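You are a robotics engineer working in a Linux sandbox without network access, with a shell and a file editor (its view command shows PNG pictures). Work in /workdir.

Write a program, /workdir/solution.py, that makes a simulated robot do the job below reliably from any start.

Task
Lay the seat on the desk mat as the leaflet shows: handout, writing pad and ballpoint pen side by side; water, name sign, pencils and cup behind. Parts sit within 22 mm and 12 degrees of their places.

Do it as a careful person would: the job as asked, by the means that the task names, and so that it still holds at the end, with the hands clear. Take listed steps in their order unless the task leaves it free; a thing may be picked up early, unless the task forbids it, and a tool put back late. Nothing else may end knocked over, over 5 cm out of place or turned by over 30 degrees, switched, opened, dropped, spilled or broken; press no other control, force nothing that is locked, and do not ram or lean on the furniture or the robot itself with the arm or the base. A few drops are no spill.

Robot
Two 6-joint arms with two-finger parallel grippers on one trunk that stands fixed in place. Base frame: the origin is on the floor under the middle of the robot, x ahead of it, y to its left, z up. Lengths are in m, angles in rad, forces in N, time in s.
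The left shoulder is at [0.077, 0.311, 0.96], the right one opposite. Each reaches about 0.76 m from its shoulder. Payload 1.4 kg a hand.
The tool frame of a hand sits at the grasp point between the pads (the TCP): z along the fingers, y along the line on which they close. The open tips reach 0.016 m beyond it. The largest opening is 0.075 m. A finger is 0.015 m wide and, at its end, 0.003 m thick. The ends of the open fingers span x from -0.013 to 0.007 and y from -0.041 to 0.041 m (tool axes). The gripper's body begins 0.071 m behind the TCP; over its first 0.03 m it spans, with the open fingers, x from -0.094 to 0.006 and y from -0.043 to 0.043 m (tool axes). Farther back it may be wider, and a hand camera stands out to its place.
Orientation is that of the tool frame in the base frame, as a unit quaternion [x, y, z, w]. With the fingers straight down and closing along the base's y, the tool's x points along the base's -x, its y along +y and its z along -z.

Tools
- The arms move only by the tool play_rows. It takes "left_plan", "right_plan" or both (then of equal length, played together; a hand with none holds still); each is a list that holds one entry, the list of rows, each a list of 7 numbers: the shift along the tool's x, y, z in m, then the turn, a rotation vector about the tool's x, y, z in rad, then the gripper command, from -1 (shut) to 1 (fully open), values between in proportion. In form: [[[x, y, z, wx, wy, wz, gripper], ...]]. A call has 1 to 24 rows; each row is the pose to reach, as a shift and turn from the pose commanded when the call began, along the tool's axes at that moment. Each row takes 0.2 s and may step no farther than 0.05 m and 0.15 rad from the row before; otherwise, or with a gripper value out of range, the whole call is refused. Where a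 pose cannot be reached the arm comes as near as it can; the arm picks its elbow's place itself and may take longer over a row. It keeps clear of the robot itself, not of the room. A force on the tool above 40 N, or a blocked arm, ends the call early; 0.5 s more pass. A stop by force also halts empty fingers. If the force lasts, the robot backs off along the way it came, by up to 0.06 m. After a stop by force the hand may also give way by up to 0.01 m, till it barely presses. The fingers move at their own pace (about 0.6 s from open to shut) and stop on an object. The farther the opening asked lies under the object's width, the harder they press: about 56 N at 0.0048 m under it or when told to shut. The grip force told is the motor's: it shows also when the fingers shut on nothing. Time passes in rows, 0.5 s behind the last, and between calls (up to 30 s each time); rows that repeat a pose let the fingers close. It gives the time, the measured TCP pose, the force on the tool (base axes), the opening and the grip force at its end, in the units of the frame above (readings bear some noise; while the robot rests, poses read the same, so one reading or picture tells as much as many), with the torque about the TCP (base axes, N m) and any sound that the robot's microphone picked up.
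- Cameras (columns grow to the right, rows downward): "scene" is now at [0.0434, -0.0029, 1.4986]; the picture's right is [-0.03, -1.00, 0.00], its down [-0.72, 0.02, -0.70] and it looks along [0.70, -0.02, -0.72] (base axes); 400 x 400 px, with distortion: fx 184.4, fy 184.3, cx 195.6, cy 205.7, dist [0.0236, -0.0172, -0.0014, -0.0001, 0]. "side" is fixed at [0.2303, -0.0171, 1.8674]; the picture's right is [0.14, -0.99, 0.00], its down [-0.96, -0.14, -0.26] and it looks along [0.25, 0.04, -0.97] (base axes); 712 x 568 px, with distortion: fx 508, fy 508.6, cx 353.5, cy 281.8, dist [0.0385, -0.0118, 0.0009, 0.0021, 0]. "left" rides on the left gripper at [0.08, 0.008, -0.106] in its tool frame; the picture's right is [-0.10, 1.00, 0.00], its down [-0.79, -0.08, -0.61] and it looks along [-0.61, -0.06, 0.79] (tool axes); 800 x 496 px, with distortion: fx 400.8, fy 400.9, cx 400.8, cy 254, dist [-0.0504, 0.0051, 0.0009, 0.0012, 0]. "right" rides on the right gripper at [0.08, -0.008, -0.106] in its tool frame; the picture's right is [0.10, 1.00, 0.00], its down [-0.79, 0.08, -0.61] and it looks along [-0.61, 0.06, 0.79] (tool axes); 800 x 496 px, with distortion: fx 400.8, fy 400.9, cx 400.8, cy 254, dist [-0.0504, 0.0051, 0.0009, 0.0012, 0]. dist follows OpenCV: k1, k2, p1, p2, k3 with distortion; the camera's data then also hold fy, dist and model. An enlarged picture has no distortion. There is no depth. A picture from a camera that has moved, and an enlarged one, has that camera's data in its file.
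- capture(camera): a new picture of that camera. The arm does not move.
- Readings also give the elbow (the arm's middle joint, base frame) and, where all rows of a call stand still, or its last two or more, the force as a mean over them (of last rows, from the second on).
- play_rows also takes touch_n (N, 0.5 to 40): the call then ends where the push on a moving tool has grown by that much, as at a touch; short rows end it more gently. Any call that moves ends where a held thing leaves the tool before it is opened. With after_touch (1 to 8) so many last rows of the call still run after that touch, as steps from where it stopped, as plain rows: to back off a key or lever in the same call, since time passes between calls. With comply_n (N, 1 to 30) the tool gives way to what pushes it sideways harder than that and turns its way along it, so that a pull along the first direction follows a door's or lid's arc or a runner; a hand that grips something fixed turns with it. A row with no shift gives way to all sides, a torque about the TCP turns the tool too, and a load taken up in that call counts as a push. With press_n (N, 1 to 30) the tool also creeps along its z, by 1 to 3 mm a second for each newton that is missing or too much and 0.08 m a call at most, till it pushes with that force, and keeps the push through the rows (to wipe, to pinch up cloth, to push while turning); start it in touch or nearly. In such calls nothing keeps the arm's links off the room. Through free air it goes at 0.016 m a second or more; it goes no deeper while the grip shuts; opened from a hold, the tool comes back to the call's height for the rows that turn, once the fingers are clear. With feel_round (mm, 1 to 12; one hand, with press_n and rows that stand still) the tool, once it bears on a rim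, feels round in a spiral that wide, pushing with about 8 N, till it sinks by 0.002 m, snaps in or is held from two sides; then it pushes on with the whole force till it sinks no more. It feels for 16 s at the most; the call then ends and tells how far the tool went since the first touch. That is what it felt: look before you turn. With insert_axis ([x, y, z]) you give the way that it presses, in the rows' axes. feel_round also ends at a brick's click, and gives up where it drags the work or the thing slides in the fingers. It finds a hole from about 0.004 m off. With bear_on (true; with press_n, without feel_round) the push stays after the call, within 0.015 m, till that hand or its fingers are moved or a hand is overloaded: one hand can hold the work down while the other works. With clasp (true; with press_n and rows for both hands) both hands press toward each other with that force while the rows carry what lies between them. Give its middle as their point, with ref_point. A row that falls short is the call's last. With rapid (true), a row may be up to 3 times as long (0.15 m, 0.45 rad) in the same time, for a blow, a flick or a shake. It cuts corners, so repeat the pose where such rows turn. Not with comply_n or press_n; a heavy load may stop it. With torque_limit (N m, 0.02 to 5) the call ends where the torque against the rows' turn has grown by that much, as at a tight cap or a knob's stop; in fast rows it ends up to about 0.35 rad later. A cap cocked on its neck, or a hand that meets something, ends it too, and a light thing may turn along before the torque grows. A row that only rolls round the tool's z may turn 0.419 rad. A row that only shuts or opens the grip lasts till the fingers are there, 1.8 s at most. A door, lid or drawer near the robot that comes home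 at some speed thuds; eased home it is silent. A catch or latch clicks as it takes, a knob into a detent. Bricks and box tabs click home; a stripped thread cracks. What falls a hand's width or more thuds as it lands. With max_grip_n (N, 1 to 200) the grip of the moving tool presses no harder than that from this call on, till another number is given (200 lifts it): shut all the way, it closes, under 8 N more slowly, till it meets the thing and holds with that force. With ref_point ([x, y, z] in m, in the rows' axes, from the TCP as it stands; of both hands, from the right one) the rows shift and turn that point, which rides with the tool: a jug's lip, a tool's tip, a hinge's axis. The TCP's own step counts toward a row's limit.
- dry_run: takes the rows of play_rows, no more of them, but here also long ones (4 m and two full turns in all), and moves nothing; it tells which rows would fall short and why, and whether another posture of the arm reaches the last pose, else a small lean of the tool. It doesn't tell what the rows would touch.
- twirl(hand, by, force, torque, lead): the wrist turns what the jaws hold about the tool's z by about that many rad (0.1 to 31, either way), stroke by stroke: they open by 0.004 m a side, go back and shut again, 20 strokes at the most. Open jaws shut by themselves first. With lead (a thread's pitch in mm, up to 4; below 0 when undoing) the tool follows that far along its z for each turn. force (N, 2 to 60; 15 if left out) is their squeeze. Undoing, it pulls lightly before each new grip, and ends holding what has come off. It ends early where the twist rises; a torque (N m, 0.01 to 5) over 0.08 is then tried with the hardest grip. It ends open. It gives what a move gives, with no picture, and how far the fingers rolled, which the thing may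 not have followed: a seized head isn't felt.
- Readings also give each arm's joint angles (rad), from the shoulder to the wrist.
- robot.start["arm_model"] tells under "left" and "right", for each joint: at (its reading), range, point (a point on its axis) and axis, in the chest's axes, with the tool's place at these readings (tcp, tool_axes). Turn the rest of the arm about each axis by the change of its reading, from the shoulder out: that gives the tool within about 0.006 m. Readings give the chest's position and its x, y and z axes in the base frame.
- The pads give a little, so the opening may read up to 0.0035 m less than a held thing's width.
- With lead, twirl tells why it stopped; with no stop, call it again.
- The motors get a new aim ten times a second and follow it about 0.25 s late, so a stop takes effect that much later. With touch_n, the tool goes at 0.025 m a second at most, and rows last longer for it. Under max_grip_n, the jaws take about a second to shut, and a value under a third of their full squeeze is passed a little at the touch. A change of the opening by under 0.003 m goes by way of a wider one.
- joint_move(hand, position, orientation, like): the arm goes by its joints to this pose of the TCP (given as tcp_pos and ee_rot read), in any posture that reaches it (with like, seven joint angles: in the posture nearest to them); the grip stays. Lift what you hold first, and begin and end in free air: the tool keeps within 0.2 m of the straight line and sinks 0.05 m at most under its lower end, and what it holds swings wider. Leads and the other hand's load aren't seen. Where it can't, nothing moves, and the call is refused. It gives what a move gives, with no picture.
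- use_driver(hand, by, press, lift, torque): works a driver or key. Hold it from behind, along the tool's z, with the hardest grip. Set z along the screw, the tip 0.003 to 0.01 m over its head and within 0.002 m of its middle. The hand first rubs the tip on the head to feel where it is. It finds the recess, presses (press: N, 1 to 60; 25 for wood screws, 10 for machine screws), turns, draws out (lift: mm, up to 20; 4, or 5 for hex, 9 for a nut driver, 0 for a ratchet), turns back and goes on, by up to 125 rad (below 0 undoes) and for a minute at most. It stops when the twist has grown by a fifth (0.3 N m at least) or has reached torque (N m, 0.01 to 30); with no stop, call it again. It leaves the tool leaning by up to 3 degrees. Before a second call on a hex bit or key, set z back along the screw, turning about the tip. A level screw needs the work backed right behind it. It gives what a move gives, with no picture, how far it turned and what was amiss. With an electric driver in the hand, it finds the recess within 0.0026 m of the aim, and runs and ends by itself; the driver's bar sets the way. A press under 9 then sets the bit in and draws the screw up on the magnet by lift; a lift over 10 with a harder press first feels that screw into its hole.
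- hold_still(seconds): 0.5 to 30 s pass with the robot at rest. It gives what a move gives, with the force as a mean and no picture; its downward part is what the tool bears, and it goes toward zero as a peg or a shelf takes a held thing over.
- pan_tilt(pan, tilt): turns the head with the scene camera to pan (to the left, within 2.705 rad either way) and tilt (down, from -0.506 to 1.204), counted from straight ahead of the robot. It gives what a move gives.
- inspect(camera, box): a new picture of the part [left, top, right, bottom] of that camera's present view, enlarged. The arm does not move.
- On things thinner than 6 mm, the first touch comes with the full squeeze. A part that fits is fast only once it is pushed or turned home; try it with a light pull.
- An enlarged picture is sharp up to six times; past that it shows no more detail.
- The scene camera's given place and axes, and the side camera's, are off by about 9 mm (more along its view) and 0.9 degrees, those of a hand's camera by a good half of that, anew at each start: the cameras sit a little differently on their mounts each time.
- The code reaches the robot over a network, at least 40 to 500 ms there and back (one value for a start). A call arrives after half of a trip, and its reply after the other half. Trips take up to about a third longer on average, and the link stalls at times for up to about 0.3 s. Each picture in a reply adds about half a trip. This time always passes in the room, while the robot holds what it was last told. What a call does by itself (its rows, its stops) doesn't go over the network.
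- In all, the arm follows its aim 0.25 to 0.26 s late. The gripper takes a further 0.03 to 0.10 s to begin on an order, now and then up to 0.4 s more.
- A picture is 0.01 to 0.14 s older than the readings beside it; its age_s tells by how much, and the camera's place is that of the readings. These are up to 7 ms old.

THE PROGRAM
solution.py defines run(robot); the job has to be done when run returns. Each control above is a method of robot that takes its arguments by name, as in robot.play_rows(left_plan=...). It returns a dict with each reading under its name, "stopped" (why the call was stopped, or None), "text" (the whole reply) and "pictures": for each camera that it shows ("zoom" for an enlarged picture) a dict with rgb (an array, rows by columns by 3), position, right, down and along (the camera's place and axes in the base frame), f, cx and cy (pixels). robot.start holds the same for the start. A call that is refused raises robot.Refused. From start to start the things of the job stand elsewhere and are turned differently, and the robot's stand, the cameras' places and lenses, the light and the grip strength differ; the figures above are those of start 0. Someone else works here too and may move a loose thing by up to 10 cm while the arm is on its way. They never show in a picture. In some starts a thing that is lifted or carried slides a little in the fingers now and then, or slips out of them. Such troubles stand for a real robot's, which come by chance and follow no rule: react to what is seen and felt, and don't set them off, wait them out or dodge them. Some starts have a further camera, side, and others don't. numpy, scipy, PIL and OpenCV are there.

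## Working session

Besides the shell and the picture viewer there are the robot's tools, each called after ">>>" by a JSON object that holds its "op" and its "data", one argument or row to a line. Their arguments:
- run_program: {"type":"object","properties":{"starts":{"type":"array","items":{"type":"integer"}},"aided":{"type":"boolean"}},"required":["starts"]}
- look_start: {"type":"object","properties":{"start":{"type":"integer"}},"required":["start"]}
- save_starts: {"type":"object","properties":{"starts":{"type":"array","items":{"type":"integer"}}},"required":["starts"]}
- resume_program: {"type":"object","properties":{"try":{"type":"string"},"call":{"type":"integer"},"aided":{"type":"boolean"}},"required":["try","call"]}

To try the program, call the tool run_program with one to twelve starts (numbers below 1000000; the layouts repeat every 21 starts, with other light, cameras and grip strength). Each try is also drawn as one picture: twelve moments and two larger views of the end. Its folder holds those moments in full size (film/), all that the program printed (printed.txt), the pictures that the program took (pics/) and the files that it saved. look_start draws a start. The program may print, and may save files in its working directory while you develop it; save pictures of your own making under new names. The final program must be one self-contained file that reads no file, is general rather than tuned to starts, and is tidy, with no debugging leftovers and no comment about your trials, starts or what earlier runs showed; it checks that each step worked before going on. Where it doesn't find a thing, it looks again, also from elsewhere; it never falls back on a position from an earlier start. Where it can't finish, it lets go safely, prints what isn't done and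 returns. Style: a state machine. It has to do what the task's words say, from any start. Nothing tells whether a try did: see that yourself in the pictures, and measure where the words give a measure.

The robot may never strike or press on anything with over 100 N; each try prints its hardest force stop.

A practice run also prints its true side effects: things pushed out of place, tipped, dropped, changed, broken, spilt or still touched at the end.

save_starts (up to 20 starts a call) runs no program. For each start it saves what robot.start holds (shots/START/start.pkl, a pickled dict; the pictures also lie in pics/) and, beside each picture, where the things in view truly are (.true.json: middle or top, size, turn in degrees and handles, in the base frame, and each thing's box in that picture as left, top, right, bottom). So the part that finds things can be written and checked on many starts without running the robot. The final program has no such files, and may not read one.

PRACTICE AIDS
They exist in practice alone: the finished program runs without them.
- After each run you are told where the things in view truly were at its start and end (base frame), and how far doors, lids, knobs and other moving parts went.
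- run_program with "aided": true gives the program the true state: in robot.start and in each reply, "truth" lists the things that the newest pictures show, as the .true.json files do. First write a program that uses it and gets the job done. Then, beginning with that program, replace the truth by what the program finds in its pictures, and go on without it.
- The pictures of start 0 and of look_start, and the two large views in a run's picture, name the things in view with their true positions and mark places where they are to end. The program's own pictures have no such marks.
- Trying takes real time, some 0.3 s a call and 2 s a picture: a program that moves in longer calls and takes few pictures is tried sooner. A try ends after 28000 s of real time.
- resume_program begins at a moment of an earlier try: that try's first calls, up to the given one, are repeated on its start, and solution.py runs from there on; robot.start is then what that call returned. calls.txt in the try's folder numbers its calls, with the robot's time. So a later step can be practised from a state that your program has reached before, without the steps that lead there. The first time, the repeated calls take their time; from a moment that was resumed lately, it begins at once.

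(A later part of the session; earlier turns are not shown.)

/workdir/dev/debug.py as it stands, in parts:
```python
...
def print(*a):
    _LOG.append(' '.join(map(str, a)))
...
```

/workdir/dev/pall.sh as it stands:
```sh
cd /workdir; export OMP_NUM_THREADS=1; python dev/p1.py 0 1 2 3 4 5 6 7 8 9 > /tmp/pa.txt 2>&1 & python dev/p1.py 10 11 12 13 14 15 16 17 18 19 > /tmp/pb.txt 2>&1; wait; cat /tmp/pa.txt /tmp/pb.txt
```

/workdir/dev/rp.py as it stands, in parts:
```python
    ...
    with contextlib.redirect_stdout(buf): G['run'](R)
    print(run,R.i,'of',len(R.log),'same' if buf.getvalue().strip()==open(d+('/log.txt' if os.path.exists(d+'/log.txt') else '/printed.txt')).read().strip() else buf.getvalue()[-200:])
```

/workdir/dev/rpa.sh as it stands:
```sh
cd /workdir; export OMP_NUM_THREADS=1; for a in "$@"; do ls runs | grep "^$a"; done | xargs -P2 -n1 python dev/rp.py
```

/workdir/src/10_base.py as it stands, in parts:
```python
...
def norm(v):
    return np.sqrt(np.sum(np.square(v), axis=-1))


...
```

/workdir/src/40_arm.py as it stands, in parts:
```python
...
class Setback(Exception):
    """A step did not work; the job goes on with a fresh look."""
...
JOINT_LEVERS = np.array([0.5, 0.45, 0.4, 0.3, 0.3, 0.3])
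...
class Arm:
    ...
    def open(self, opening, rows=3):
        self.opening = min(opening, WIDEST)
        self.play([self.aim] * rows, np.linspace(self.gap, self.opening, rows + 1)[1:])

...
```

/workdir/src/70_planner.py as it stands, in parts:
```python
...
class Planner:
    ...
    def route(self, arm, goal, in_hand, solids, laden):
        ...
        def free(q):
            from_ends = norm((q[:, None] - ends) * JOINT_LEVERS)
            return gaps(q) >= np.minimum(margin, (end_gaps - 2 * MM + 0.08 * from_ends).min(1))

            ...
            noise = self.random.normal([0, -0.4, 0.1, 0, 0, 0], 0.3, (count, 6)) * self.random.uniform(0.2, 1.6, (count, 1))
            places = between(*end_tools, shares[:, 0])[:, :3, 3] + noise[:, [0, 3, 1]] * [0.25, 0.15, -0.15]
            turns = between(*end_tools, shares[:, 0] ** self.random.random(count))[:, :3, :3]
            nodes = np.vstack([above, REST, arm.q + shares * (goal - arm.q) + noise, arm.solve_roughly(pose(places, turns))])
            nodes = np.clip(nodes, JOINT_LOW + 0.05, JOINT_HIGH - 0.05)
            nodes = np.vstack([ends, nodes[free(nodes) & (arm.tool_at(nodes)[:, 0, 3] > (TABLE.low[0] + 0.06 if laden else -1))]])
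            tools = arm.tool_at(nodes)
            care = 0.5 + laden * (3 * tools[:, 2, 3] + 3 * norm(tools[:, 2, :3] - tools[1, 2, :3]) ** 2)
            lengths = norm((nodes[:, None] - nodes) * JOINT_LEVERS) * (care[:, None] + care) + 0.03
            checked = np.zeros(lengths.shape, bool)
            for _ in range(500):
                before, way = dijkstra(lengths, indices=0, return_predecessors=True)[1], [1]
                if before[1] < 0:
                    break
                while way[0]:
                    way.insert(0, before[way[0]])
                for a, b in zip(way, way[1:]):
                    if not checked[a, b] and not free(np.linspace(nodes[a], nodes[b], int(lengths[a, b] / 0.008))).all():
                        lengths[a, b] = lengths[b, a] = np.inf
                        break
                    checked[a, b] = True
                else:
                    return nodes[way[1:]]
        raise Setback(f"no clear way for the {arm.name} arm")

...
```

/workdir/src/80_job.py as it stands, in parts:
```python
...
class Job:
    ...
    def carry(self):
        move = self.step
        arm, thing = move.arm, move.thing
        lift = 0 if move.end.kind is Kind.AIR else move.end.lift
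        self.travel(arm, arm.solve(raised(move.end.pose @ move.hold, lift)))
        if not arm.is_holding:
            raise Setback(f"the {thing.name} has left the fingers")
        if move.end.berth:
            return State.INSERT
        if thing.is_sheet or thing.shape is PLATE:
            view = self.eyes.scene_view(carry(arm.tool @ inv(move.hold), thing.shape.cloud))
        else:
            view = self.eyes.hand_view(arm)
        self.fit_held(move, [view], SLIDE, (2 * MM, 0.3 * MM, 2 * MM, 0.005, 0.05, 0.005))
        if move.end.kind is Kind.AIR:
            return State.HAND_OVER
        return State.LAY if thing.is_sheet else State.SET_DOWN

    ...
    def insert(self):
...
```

>>> {"op": "run_program", "data": {
  "starts": [105,106,108,110,113,114,115,120]
}}

```text
start 105: the program ran to its end; ended at 499 s after 324 calls; force stops 0; side effects: none; picture: runs/017_start105/film.png
truly, at the start (base frame, m): handout booklet middle [0.514, -0.186, 0.832], turned 94.0 degrees; blank writing pad middle [0.512, -0.231, 0.832], turned 97.0 degrees; ballpoint pen middle [0.642, 0.435, 0.77], turned 93.0 degrees; sign foot middle [0.564, 0.235, 0.764], turned 90.0 degrees; name plate middle [0.511, -0.276, 0.798], turned -2.0 degrees; sealed water bottle middle [0.511, -0.446, 0.817], turned 98.0 degrees; pencil block middle [0.5, -0.063, 0.77], turned -33.0 degrees; pencil middle [0.416, -0.333, 0.831], turned -92.0 degrees; pencil middle [0.452, -0.334, 0.831], turned -92.0 degrees; cup holder middle [0.477, 0.127, 0.771], turned 113.0 degrees; guest cup middle [0.389, 0.383, 0.792], turned -102.0 degrees; serving board middle [0.565, 0.389, 0.758], turned -87.0 degrees; paper sorter middle [0.511, -0.266, 0.771], turned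 -92.0 degrees
truly, at the end (base frame, m): handout booklet middle [0.53, 0.187, 0.755], turned -104.0 degrees; blank writing pad middle [0.512, -0.231, 0.832], turned 126.0 degrees; ballpoint pen middle [0.642, 0.435, 0.77], turned 93.0 degrees; sign foot middle [0.628, 0.359, 0.766], turned -180.0 degrees; name plate middle [0.511, -0.276, 0.798], turned -2.0 degrees; sealed water bottle middle [0.511, -0.446, 0.817], turned 98.0 degrees; pencil block middle [0.416, -0.488, 0.767], turned -75.0 degrees; pencil middle [0.416, -0.333, 0.831], turned -92.0 degrees; pencil middle [0.452, -0.334, 0.831], turned -92.0 degrees; cup holder middle [0.502, 0.394, 0.773], turned -118.0 degrees; guest cup middle [0.389, 0.382, 0.792], turned -102.0 degrees
truly, parts that move: head chair seat turns from 0 (shut) to 90 (open) degrees: 0 at the start, 0 to 0 on the way, 0 at the end
7 setbacks; Not done: handout, pad, pen, sign foot, name plate, bottle, pencil block, first pencil, second pencil, cup holder, cup.

start 106: the program ran to its end; ended at 1191 s after 831 calls; force stops 0; side effects: none; picture: runs/017_start106/film.png
truly, at the start (base frame, m): handout booklet middle [0.386, -0.246, 0.832], turned 102.0 degrees; blank writing pad middle [0.39, -0.291, 0.832], turned 104.0 degrees; ballpoint pen middle [0.553, 0.38, 0.77], turned 92.0 degrees; sign foot middle [0.51, 0.249, 0.763], turned -177.0 degrees; name plate middle [0.395, -0.336, 0.798], turned 6.0 degrees; sealed water bottle middle [0.564, -0.115, 0.82], turned -5.0 degrees; pencil block middle [0.457, -0.119, 0.77], turned -91.0 degrees; pencil middle [0.309, -0.405, 0.831], turned -84.0 degrees; pencil middle [0.345, -0.401, 0.831], turned -84.0 degrees; cup holder middle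 [0.502, 0.164, 0.771], turned -86.0 degrees; guest cup middle [0.298, 0.354, 0.792], turned 169.0 degrees; paper sorter middle [0.394, -0.326, 0.771], turned -84.0 degrees; serving board middle [0.475, 0.337, 0.758], turned -88.0 degrees; desk mat middle [0.455, 0.025, 0.751], turned -90.0 degrees; chart handout middle [0.685, -0.336, 0.75], its own corners [[0.531, -0.239, 0.75], [0.542, -0.449, 0.75], [0.839, -0.433, 0.75], [0.828, -0.223, 0.75]], 100% lying open; chart handout middle [0.688, -0.343, 0.751], its own corners [[0.542, -0.234, 0.751], [0.537, -0.444, 0.751], [0.834, -0.452, 0.751], [0.839, -0.242, 0.751]], 100% lying open
truly, at the end (base frame, m): handout booklet middle [0.417, 0.139, 0.755], turned -90.0 degrees; blank writing pad middle [0.415, -0.032, 0.756], turned -90.0 degrees; ballpoint pen middle [0.581, 0.171, 0.76], turned -82.0 degrees; sign foot middle [0.572, 0.082, 0.764], turned 90.0 degrees; name plate middle [0.572, 0.084, 0.801], turned 90.0 degrees; sealed water bottle middle [0.569, 0.202, 0.82], turned 27.0 degrees; pencil block middle [0.573, -0.052, 0.77], turned 90.0 degrees; pencil middle [0.573, -0.039, 0.832], turned -90.0 degrees; pencil middle [0.573, -0.066, 0.832], turned 61.0 degrees; cup holder middle [0.673, -0.08, 0.775], turned -98.0 degrees; guest cup middle [0.496, -0.542, 0.788], turned 36.0 degrees; paper sorter middle [0.394, -0.326, 0.771], turned -84.0 degrees
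truly, parts that move: head chair seat turns from 0 (shut) to 90 (open) degrees: 0 at the start, 0 to 0 on the way, 0 at the end
12 setbacks; Not done: pen, cup holder, cup.

start 108: the program ran to its end; ended at 1139 s after 874 calls; force stops 0; side effects: none; picture: runs/017_start108/film.png
truly, at the start (base frame, m): handout booklet middle [0.462, -0.238, 0.832], turned 98.0 degrees; blank writing pad middle [0.463, -0.283, 0.832], turned 100.0 degrees; ballpoint pen middle [0.582, 0.38, 0.77], turned 86.0 degrees; sign foot middle [0.486, 0.034, 0.764], turned -77.0 degrees; name plate middle [0.464, -0.328, 0.798], turned 1.0 degrees; sealed water bottle middle [0.663, -0.143, 0.82], turned -173.0 degrees; pencil block middle [0.346, -0.146, 0.77], turned -157.0 degrees; pencil middle [0.373, -0.39, 0.831], turned -89.0 degrees; pencil middle [0.409, -0.389, 0.831], turned -89.0 degrees; cup holder middle [0.671, 0.054, 0.771], turned -127.0 degrees; guest cup middle [0.389, 0.38, 0.793], turned -166.0 degrees; serving board middle [0.5, 0.345, 0.758], turned -94.0 degrees; paper sorter middle [0.464, -0.318, 0.771], turned -89.0 degrees
truly, at the end (base frame, m): handout booklet middle [0.461, 0.136, 0.755], turned -91.0 degrees; blank writing pad middle [0.473, -0.03, 0.756], turned -91.0 degrees; ballpoint pen middle [0.685, 0.485, 0.475], turned -81.0 degrees; sign foot middle [0.633, 0.07, 0.764], turned -90.0 degrees; name plate middle [0.632, 0.068, 0.801], turned 90.0 degrees; sealed water bottle middle [0.62, 0.203, 0.82], turned -158.0 degrees; pencil block middle [0.613, -0.049, 0.77], turned -91.0 degrees; pencil middle [0.613, -0.035, 0.832], turned -46.0 degrees; pencil middle [0.609, -0.065, 0.832], turned 29.0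 degrees; cup holder middle [0.624, -0.143, 0.771], turned -92.0 degrees; guest cup middle [0.623, -0.129, 0.795], turned 146.0 degrees
truly, parts that move: head chair seat turns from 0 (shut) to 90 (open) degrees: 0 at the start, 0 to 0 on the way, -0 at the end
14 setbacks; Not done: pen.

start 110: the program ran to its end; ended at 1145 s after 780 calls; force stops 0; side effects: none; picture: runs/017_start110/film.png
truly, at the start (base frame, m): handout booklet middle [0.434, -0.262, 0.832], turned 99.0 degrees; blank writing pad middle [0.436, -0.307, 0.832], turned 101.0 degrees; ballpoint pen middle [0.59, 0.388, 0.77], turned 91.0 degrees; sign foot middle [0.478, -0.001, 0.764], turned -74.0 degrees; name plate middle [0.437, -0.352, 0.798], turned 2.0 degrees; sealed water bottle middle [0.58, -0.331, 0.818], turned 103.0 degrees; pencil block middle [0.528, -0.158, 0.77], turned 82.0 degrees; pencil middle [0.348, -0.415, 0.831], turned -88.0 degrees; pencil middle [0.384, -0.414, 0.831], turned -88.0 degrees; cup holder middle [0.642, 0.201, 0.771], turned -28.0 degrees; guest cup middle [0.42, 0.332, 0.793], turned -146.0 degrees; paper sorter middle [0.437, -0.342, 0.771], turned -88.0 degrees; desk mat middle [0.505, 0.025, 0.751], turned -90.0 degrees; serving board middle [0.511, 0.347, 0.758], turned -89.0 degrees; chart handout middle [0.735, -0.336, 0.75], its own corners [[0.581, -0.239, 0.75], [0.592, -0.449, 0.75], [0.889, -0.433, 0.75], [0.878, -0.223, 0.75]], 100% lying open; chart handout middle [0.738, -0.343, 0.751], its own corners [[0.592, -0.234, 0.751], [0.587, -0.444, 0.751], [0.884, -0.452, 0.751], [0.889, -0.242, 0.751]], 100% lying open
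truly, at the end (base frame, m): handout booklet middle [0.468, 0.137, 0.755], turned -91.0 degrees; blank writing pad middle [0.469, -0.035, 0.756], turned -91.0 degrees; ballpoint pen middle [0.451, -0.005, 0.766], turned 60.0 degrees; sign foot middle [0.629, 0.075, 0.764], turned -90.0 degrees; name plate middle [0.627, 0.077, 0.801], turned 90.0 degrees; sealed water bottle middle [0.618, 0.194, 0.82], turned 134.0 degrees; pencil block middle [0.445, -0.167, 0.768], turned 122.0 degrees; pencil middle [0.348, -0.416, 0.831], turned -88.0 degrees; pencil middle [0.384, -0.414, 0.831], turned -88.0 degrees; cup holder middle [0.624, -0.139, 0.771], turned -89.0 degrees; guest cup middle [0.623, -0.125, 0.795], turned -144.0 degrees; paper sorter middle [0.437, -0.343, 0.771], turned -88.0 degrees
truly, parts that move: head chair seat turns from 0 (shut) to 90 (open) degrees: 0 at the start, 0 to 0 on the way, 0 at the end
16 setbacks; Not done: pen, pencil block, first pencil, second pencil.

start 113: the program ran to its end; ended at 1183 s after 915 calls; force stops 0; side effects: seat sorter is still touched; seat pencil is still touched; picture: runs/017_start113/film.png
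truly, at the start (base frame, m): handout booklet middle [0.397, -0.132, 0.832], turned 151.0 degrees; blank writing pad middle [0.398, -0.177, 0.832], turned 105.0 degrees; ballpoint pen middle [0.522, 0.484, 0.77], turned 90.0 degrees; sign foot middle [0.536, 0.122, 0.764], turned 55.0 degrees; name plate middle [0.4, -0.222, 0.798], turned 2.0 degrees; sealed water bottle middle [0.37, -0.489, 0.817], turned 64.0 degrees; pencil block middle [0.383, -0.339, 0.771], turned 86.0 degrees; pencil middle [0.31, -0.285, 0.831], turned -88.0 degrees; pencil middle [0.346, -0.284, 0.831], turned -88.0 degrees; cup holder middle [0.428, 0.256, 0.771], turned 20.0 degrees; guest cup middle [0.308, 0.462, 0.793], turned -43.0 degrees; serving board middle [0.442, 0.443, 0.758], turned -90.0 degrees; paper sorter middle [0.4, -0.212, 0.771], turned -88.0 degrees; gel pen middle [0.607, -0.643, 0.755], turned 92.0 degrees; desk mat middle [0.455, 0.125, 0.751], turned -90.0 degrees
truly, at the end (base frame, m): handout booklet middle [0.418, 0.238, 0.755], turned -90.0 degrees; blank writing pad middle [0.418, 0.064, 0.756], turned -90.0 degrees; ballpoint pen middle [0.417, -0.05, 0.758], turned -91.0 degrees; sign foot middle [0.574, 0.175, 0.764], turned -90.0 degrees; name plate middle [0.574, 0.182, 0.801], turned 89.0 degrees; sealed water bottle middle [0.571, 0.301, 0.82], turned 155.0 degrees; pencil block middle [0.563, 0.073, 0.77], turned -84.0 degrees; pencil middle [0.309, -0.266, 0.859], turned -84.0 degrees; pencil middle [0.564, 0.055, 0.832], turned -21.0 degrees; cup holder middle [0.513, -0.391, 0.768], turned -33.0 degrees; guest cup middle [0.308, 0.462, 0.793], turned -43.0 degrees; paper sorter middle [0.404, -0.217, 0.771], turned -86.0 degrees; chart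 handout middle [0.685, -0.236, 0.75], its own corners [[0.531, -0.139, 0.75], [0.542, -0.349, 0.75], [0.839, -0.333, 0.75], [0.828, -0.123, 0.75]], 100% lying open; chart handout middle [0.688, -0.243, 0.751], its own corners [[0.542, -0.134, 0.751], [0.537, -0.344, 0.751], [0.834, -0.352, 0.751], [0.839, -0.142, 0.751]], 100% lying open; chart handout middle [0.691, -0.238, 0.752], its own corners [[0.539, -0.138, 0.752], [0.546, -0.348, 0.752], [0.843, -0.338, 0.752], [0.836, -0.128, 0.752]], 100% lying open; chart handout middle [0.694, -0.24, 0.752], its own corners [[0.545, -0.135, 0.752], [0.545, -0.345, 0.753], [0.842, -0.345, 0.752], [0.842, -0.135, 0.753]], 100% lying open
truly, parts that move: head chair seat turns from 0 (shut) to 90 (open) degrees: 0 at the start, 0 to 0 on the way, 0 at the end
9 setbacks; Not done: pen, pencil block, second pencil, cup holder, cup.

start 114: the program ran to its end; ended at 2052 s after 1395 calls; force stops 0; side effects: none; picture: runs/017_start114/film.png
truly, at the start (base frame, m): handout booklet middle [0.494, -0.332, 0.832], turned 91.0 degrees; blank writing pad middle [0.489, -0.376, 0.832], turned 93.0 degrees; ballpoint pen middle [0.654, 0.281, 0.77], turned 88.0 degrees; sign foot middle [0.726, 0.173, 0.766], turned 61.0 degrees; name plate middle [0.485, -0.421, 0.798], turned -6.0 degrees; sealed water bottle middle [0.619, -0.245, 0.82], turned -107.0 degrees; pencil block middle [0.449, -0.244, 0.77], turned 18.0 degrees; pencil middle [0.387, -0.472, 0.831], turned -96.0 degrees; pencil middle [0.423, -0.475, 0.831], turned -96.0 degrees; cup holder middle [0.541, 0.044, 0.771], turned -45.0 degrees; guest cup middle [0.449, 0.247, 0.793], turned -92.0 degrees; paper sorter middle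 [0.486, -0.411, 0.771], turned -96.0 degrees; desk mat middle [0.555, -0.075, 0.751], turned -90.0 degrees; serving board middle [0.574, 0.243, 0.758], turned -92.0 degrees
truly, at the end (base frame, m): handout booklet middle [0.518, 0.037, 0.755], turned -91.0 degrees; blank writing pad middle [0.519, -0.129, 0.756], turned -90.0 degrees; ballpoint pen middle [0.512, -0.254, 0.76], turned 88.0 degrees; sign foot middle [0.661, -0.021, 0.764], turned 82.0 degrees; name plate middle [0.532, -0.242, 0.765], turned -1.0 degrees; sealed water bottle middle [0.668, 0.095, 0.82], turned -69.0 degrees; pencil block middle [0.675, -0.143, 0.77], turned -91.0 degrees; pencil middle [0.675, -0.158, 0.832], turned -16.0 degrees; pencil middle [0.676, -0.13, 0.832], turned -119.0 degrees; cup holder middle [0.685, -0.231, 0.771], turned -95.0 degrees; guest cup middle [0.68, -0.217, 0.828], turned -88.0 degrees; paper sorter middle [0.486, -0.411, 0.771], turned -96.0 degrees
truly, parts that move: head chair seat turns from 0 (shut) to 90 (open) degrees: 0 at the start, 0 to 0 on the way, 0 at the end
18 setbacks; Not done: pen, name plate, cup.

start 115: the program ran to its end; ended at 1580 s after 939 calls; force stops 0; side effects: none; picture: runs/017_start115/film.png
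truly, at the start (base frame, m): handout booklet middle [0.483, -0.181, 0.832], turned 96.0 degrees; blank writing pad middle [0.482, -0.226, 0.832], turned 98.0 degrees; ballpoint pen middle [0.623, 0.439, 0.77], turned 91.0 degrees; sign foot middle [0.721, 0.152, 0.764], turned 94.0 degrees; name plate middle [0.482, -0.271, 0.798], turned -1.0 degrees; sealed water bottle middle [0.742, -0.042, 0.818], turned 55.0 degrees; pencil block middle [0.433, -0.462, 0.767], turned 66.0 degrees; pencil middle [0.389, -0.33, 0.831], turned -91.0 degrees; pencil middle [0.425, -0.33, 0.831], turned -91.0 degrees; cup holder middle [0.404, 0.273, 0.771], turned 83.0 degrees; guest cup middle [0.419, 0.393, 0.793], turned -89.0 degrees; desk mat middle [0.555, 0.075, 0.751], turned -90.0 degrees; paper sorter middle [0.482, -0.261, 0.771], turned -91.0 degrees
truly, at the end (base frame, m): handout booklet middle [0.514, 0.176, 0.755], turned 84.0 degrees; blank writing pad middle [0.451, -0.115, 0.778], turned -90.0 degrees; ballpoint pen middle [0.623, 0.439, 0.77], turned 91.0 degrees; sign foot middle [0.68, 0.13, 0.764], turned 90.0 degrees; name plate middle [0.677, 0.13, 0.801], turned 90.0 degrees; sealed water bottle middle [0.677, 0.253, 0.82], turned 100.0 degrees; pencil block middle [0.665, -0.004, 0.77], turned 91.0 degrees; pencil middle [0.661, -0.015, 0.832], turned -118.0 degrees; pencil middle [0.665, 0.011, 0.832], turned -6.0 degrees; cup holder middle [0.675, -0.094, 0.771], turned -90.0 degrees; guest cup middle [0.675, -0.082, 0.795], turned -149.0 degrees
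truly, parts that move: head chair seat turns from 0 (shut) to 90 (open) degrees: 0 at the start, 0 to 0 on the way, 0 at the end
14 setbacks; Not done: pad, pen.

start 120: the program ran to its end; ended at 698 s after 575 calls; force stops 0; side effects: none; picture: runs/017_start120/film.png
truly, at the start (base frame, m): handout booklet middle [0.341, -0.307, 0.832], turned 103.0 degrees; blank writing pad middle [0.345, -0.352, 0.832], turned 102.0 degrees; ballpoint pen middle [0.51, 0.346, 0.77], turned 89.0 degrees; sign foot middle [0.297, 0.129, 0.764], turned 59.0 degrees; name plate middle [0.348, -0.397, 0.798], turned 5.0 degrees; sealed water bottle middle [0.444, -0.156, 0.82], turned -161.0 degrees; pencil block middle [0.248, -0.16, 0.77], turned 9.0 degrees; pencil middle [0.262, -0.465, 0.831], turned -85.0 degrees; pencil middle [0.298, -0.462, 0.831], turned -85.0 degrees; cup holder middle [0.445, 0.236, 0.772], turned 36.0 degrees; guest cup middle [0.305, 0.308, 0.793], turned -91.0 degrees; serving board middle [0.43, 0.306, 0.758], turned -91.0 degrees; paper sorter middle [0.347, -0.387, 0.771], turned -85.0 degrees; desk mat middle [0.405, -0.025, 0.751], turned -90.0 degrees; chart handout middle [0.635, -0.386, 0.75], its own corners [[0.481, -0.289, 0.75], [0.492, -0.499, 0.75], [0.789, -0.483, 0.75], [0.778, -0.273, 0.75]], 100% lying open; chart handout middle [0.638, -0.393, 0.751], its own corners [[0.492, -0.284, 0.751], [0.487, -0.494, 0.751], [0.784, -0.502, 0.751], [0.789, -0.292, 0.751]], 100% lying open
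truly, at the end (base frame, m): handout booklet middle [0.367, 0.091, 0.755], turned -90.0 degrees; blank writing pad middle [0.363, -0.086, 0.756], turned -90.0 degrees; ballpoint pen middle [0.362, -0.194, 0.76], turned 90.0 degrees; sign foot middle [0.524, 0.028, 0.764], turned 90.0 degrees; name plate middle [0.543, -0.077, 0.766], turned 35.0 degrees; sealed water bottle middle [0.52, 0.147, 0.82], turned -132.0 degrees; pencil block middle [0.541, -0.172, 0.77], turned -90.0 degrees; pencil middle [0.262, -0.463, 0.831], turned -85.0 degrees; pencil middle [0.298, -0.46, 0.831], turned -85.0 degrees; cup holder middle [0.445, 0.235, 0.772], turned 36.0 degrees; guest cup middle [0.305, 0.308, 0.793], turned -91.0 degrees; paper sorter middle [0.347, -0.385, 0.771], turned -85.0 degrees
truly, parts that move: head chair seat turns from 0 (shut) to 90 (open) degrees: 0 at the start, 0 to 0 on the way, 0 at the end
5 setbacks; Not done: name plate, pencil block, first pencil, second pencil, cup holder, cup.
```

```bash
cd /workdir; (sh dev/rpa.sh 017 > /tmp/r.txt 2>&1 &) ; cat > dev/tl.py <<'E'
"""compact timeline of a run: tl.py RUNPREFIX"""
import sys,glob,re
ab={'pencil block':'block','sign foot':'foot','name plate':'plate','first pencil':'p1','second pencil':'p2','cup holder':'holder','the ':'','arm was stopped: stopped in ':'','left ':'L ','right ':'R '}
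for d in sorted(sum((glob.glob(f'/workdir/runs/{a}*') for a in sys.argv[1:]),[])):
    out=[]
    for l in open(d+'/log.txt'):
        l=l.replace('has left','has gone from').replace('thing left','thing quit')
        for a,b in ab.items(): l=l.replace(a,b)
        w=l.split()
        if not w: continue
        if w[0][0]=='#': c=w[0][1:]
        if l[0]=='#' and w[1]=='pick': x=w[2]+('' if 'PLACE' in l else '~')
        elif l[0]=='#' and w[1] in('push','search','give_up'): x=w[1].upper()+':'+''.join(w[2:3])
        elif re.match(r'[A-Z_]+: ',l): x='['+c+' '+re.sub(r'\(. hand\)|; commanded.*|\(readings.*|[\[\].]|INJECTED','',' '.join(w[1:])).replace('  ',' ').strip()+']'
        elif 'Error' in l: x=l.strip()
        else: continue
        out.append(x)
    print(d.split('/')[-1],' '.join(out))
E
python dev/tl.py 017
```

```text
017_start105 [101 foot at 15 187 43 t3] [153 block at -56 -141 140 t2] [178 no clear way for R arm] [193 no clear way for R arm] [234 holder at -72 100 52 t0] [286 handout at -35 111 67 t25] [305 handout has turned in fingers]
017_start106 [107 block at -5 -146 51 t0] [166 no clear way for R arm] [183 holder at 180 -105 224 t8] [240 pad at -43 -61 69 t26] [288 pen at 117 115 57 t91] [324 pen is no longer where it was] [350 fingers missed pen] [399 pen is no longer where it was] [439 fingers missed pen] [471 foot at 90 178 57 t9] [566 bottle at 110 -140 98 t0] [622 cup at -156 327 74 t10]
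017_start108 [182 cup at -81 120 74 t0] [208 pen at 95 300 69 t91] [229 pen is no longer where it was] [248 fingers missed pen] [273 pen is no longer where it was] [292 fingers missed pen] [317 pen is no longer where it was] [336 fingers missed pen] [361 pen is no longer where it was] [380 fingers missed pen] [454 holder at 67 -27 94 t2] [503 plate at -44 -354 103 t0] [637 bottle at 159 -169 97 t0] [828 R row 2 : held thing quit tool]
017_start110 [104 no clear way for R arm] [119 foot at 116 -258 170 t17] [139 handout at -71 -288 139 t90] [248 block at -39 -259 135 t6] [268 block is no longer where it was] [287 fingers missed block] [312 block is no longer where it was] [331 fingers missed block] [356 block is no longer where it was] [375 fingers missed block] [400 fingers missed block] [425 block is no longer where it was] [495 no clear way for R arm] [564 plate at -42 -364 108 t1] [640 holder at -28 120 58 t2] [718 cup at -86 306 68 t0]
017_start113 [135 no clear way for R arm] [181 handout at -57 -234 144 t85] [238 pad at -54 -285 141 t85] [294 pen at 93 83 51 t90] [447 plate does not go into foot] [597 block at -24 -535 53 t4] [785 p2 does not go into block] [825 p2 has turned in fingers] [896 L arm cannot go straight there] [914 L arm cannot go straight there]
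017_start114 [100 no clear way for R arm] [115 no clear way for R arm] [130 holder at 97 -263 198 t4] [204 pen at 100 359 47 t90] [255 block at -107 -171 49 t0] [355 foot at 129 204 39 t4] [434 bottle at 110 -383 146 t8] [459 plate at 61 -192 129 t3] [488 pen is no longer where it was] [755 holder is no longer where it was] [831 R row 21 : held thing quit tool] [882 R row 5 : held thing quit tool] [915 R row 4 : held thing quit tool] [1000 cup does not go into holder] [1095 cup does not go into holder] [1190 cup does not go into holder] [1285 cup does not go into holder] [1368 cup does not go into holder]
017_start115 [101 holder at -33 102 90 t3] [155 handout at -60 -140 174 t64] [225 pad at -48 -152 144 t47] [290 pen is no longer where it was] [309 fingers missed pen] [334 pen is no longer where it was] [353 fingers missed pen] [378 pen is no longer where it was] [397 fingers missed pen] [422 pen is no longer where it was] [441 fingers missed pen] [466 pen is no longer where it was] [526 foot at 110 50 44 t9] [738 p2 at 57 -145 151 t0]
017_start120 [110 foot at 78 12 97 t10] [223 handout at -27 84 69 t29] [266 pad at -57 -330 139 t91] [384 plate at 138 -6 99 t1] [470 bottle is no longer where it was]
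```

```bash
cd /workdir && sed -i "s/w\[1\]=='pick': x=w\[2\]/w[2]=='pick': x=w[3]/; s/w\[1\] in('push','search','give_up'): x=w\[1\].upper()+':'+''.join(w\[2:3\])/w[2] in('push','search','give_up'): x=w[2].upper()+':'+''.join(w[3:4])/" dev/tl.py; cat > /tmp/e.py <<'E'
import sys; sys.path.insert(0,'dev'); from ed import *
cut('70','            lengths = norm((nodes[:, None]','        raise Setback(f"no clear way','''            lengths = norm((nodes[:, None] - nodes) * JOINT_LEVERS) + 0.03
            costs, checked = lengths * (care[:, None] + care), np.zeros(lengths.shape, bool)
            for _ in range(1000):
                before, way = dijkstra(costs, indices=0, return_predecessors=True)[1], [1]
                if before[1] < 0:
                    break
                while way[0]:
                    way.insert(0, before[way[0]])
                for a, b in zip(way, way[1:]):
                    if not checked[a, b] and not free(np.linspace(nodes[a], nodes[b], int(lengths[a, b] / 0.008))).all():
                        costs[a, b] = costs[b, a] = np.inf
                        costs[[a, b]] += 0.02
                        break
                    checked[a, b] = True
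                else:
                    return nodes[way[1:]]
''')
E
python /tmp/e.py; sleep 420; cat /tmp/r.txt
```

```text
017_start105 325 of 325 same
017_start106 832 of 832 same
017_start108 875 of 875 same
017_start113 916 of 916 same
017_start110 781 of 781 same
```

```bash
cd /workdir && R=1 sh dev/pall.sh > /tmp/pc.txt; grep -oE '\*\*[a-z0-9 ]*FAIL|NOROUTE|Error.*' /tmp/pc.txt | tr '\n' ' '; grep -v '^==' /tmp/pc.txt | sort -k2 -n -r | head -4 | cut -c1-150; cat /tmp/r.txt
```

```text
NOROUTE bottle 8.5s (-110,-600,30 t0) (-110,-600,60 t0) (-0,219,126 t9) (120,177,33 t0)
foot 8.4s (-19,9,33 t0) (-76,-308,265 t10) (-35,-546,208 t0) (-20,-570,30 t0)
holder 8.2s (-14,119,33 t0) (47,23,171 t9) (-68,-518,194 t0) (-104,-551,30 t0)
foot 8.0s (-25,96,33 t0) (-94,-333,276 t6) (-82,-523,208 t0) (-80,-570,30 t0)
017_start105 325 of 325 same
017_start106 832 of 832 same
017_start108 875 of 875 same
017_start113 916 of 916 same
017_start110 781 of 781 same
```

```bash
cd /workdir && wc -l src/*.py && ls runs 2>/dev/null | tail -20; ls; cat /tmp/r.txt | tail; pgrep -af python
```

```text
   157 src/10_base.py
   102 src/20_shapes.py
   314 src/30_vision.py
   216 src/40_arm.py
   129 src/50_eyes.py
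   282 src/60_things.py
   566 src/70_planner.py
   403 src/80_job.py
  2169 total
016_start100
016_start101
016_start102
016_start103
016_start86
016_start88
016_start91
016_start95
016_start96
016_start97
016_start98
016_start99
017_start105
017_start106
017_start108
017_start110
017_start113
017_start114
017_start115
017_start120
dev
pics
runs
shots
solution.py
src
start0
survey.py
017_start105 325 of 325 same
017_start106 832 of 832 same
017_start108 875 of 875 same
017_start113 916 of 916 same
017_start110 781 of 781 same
017_start114 1396 of 1396 same
017_start115 940 of 940 same
6924 xargs -P2 -n1 python dev/rp.py
```

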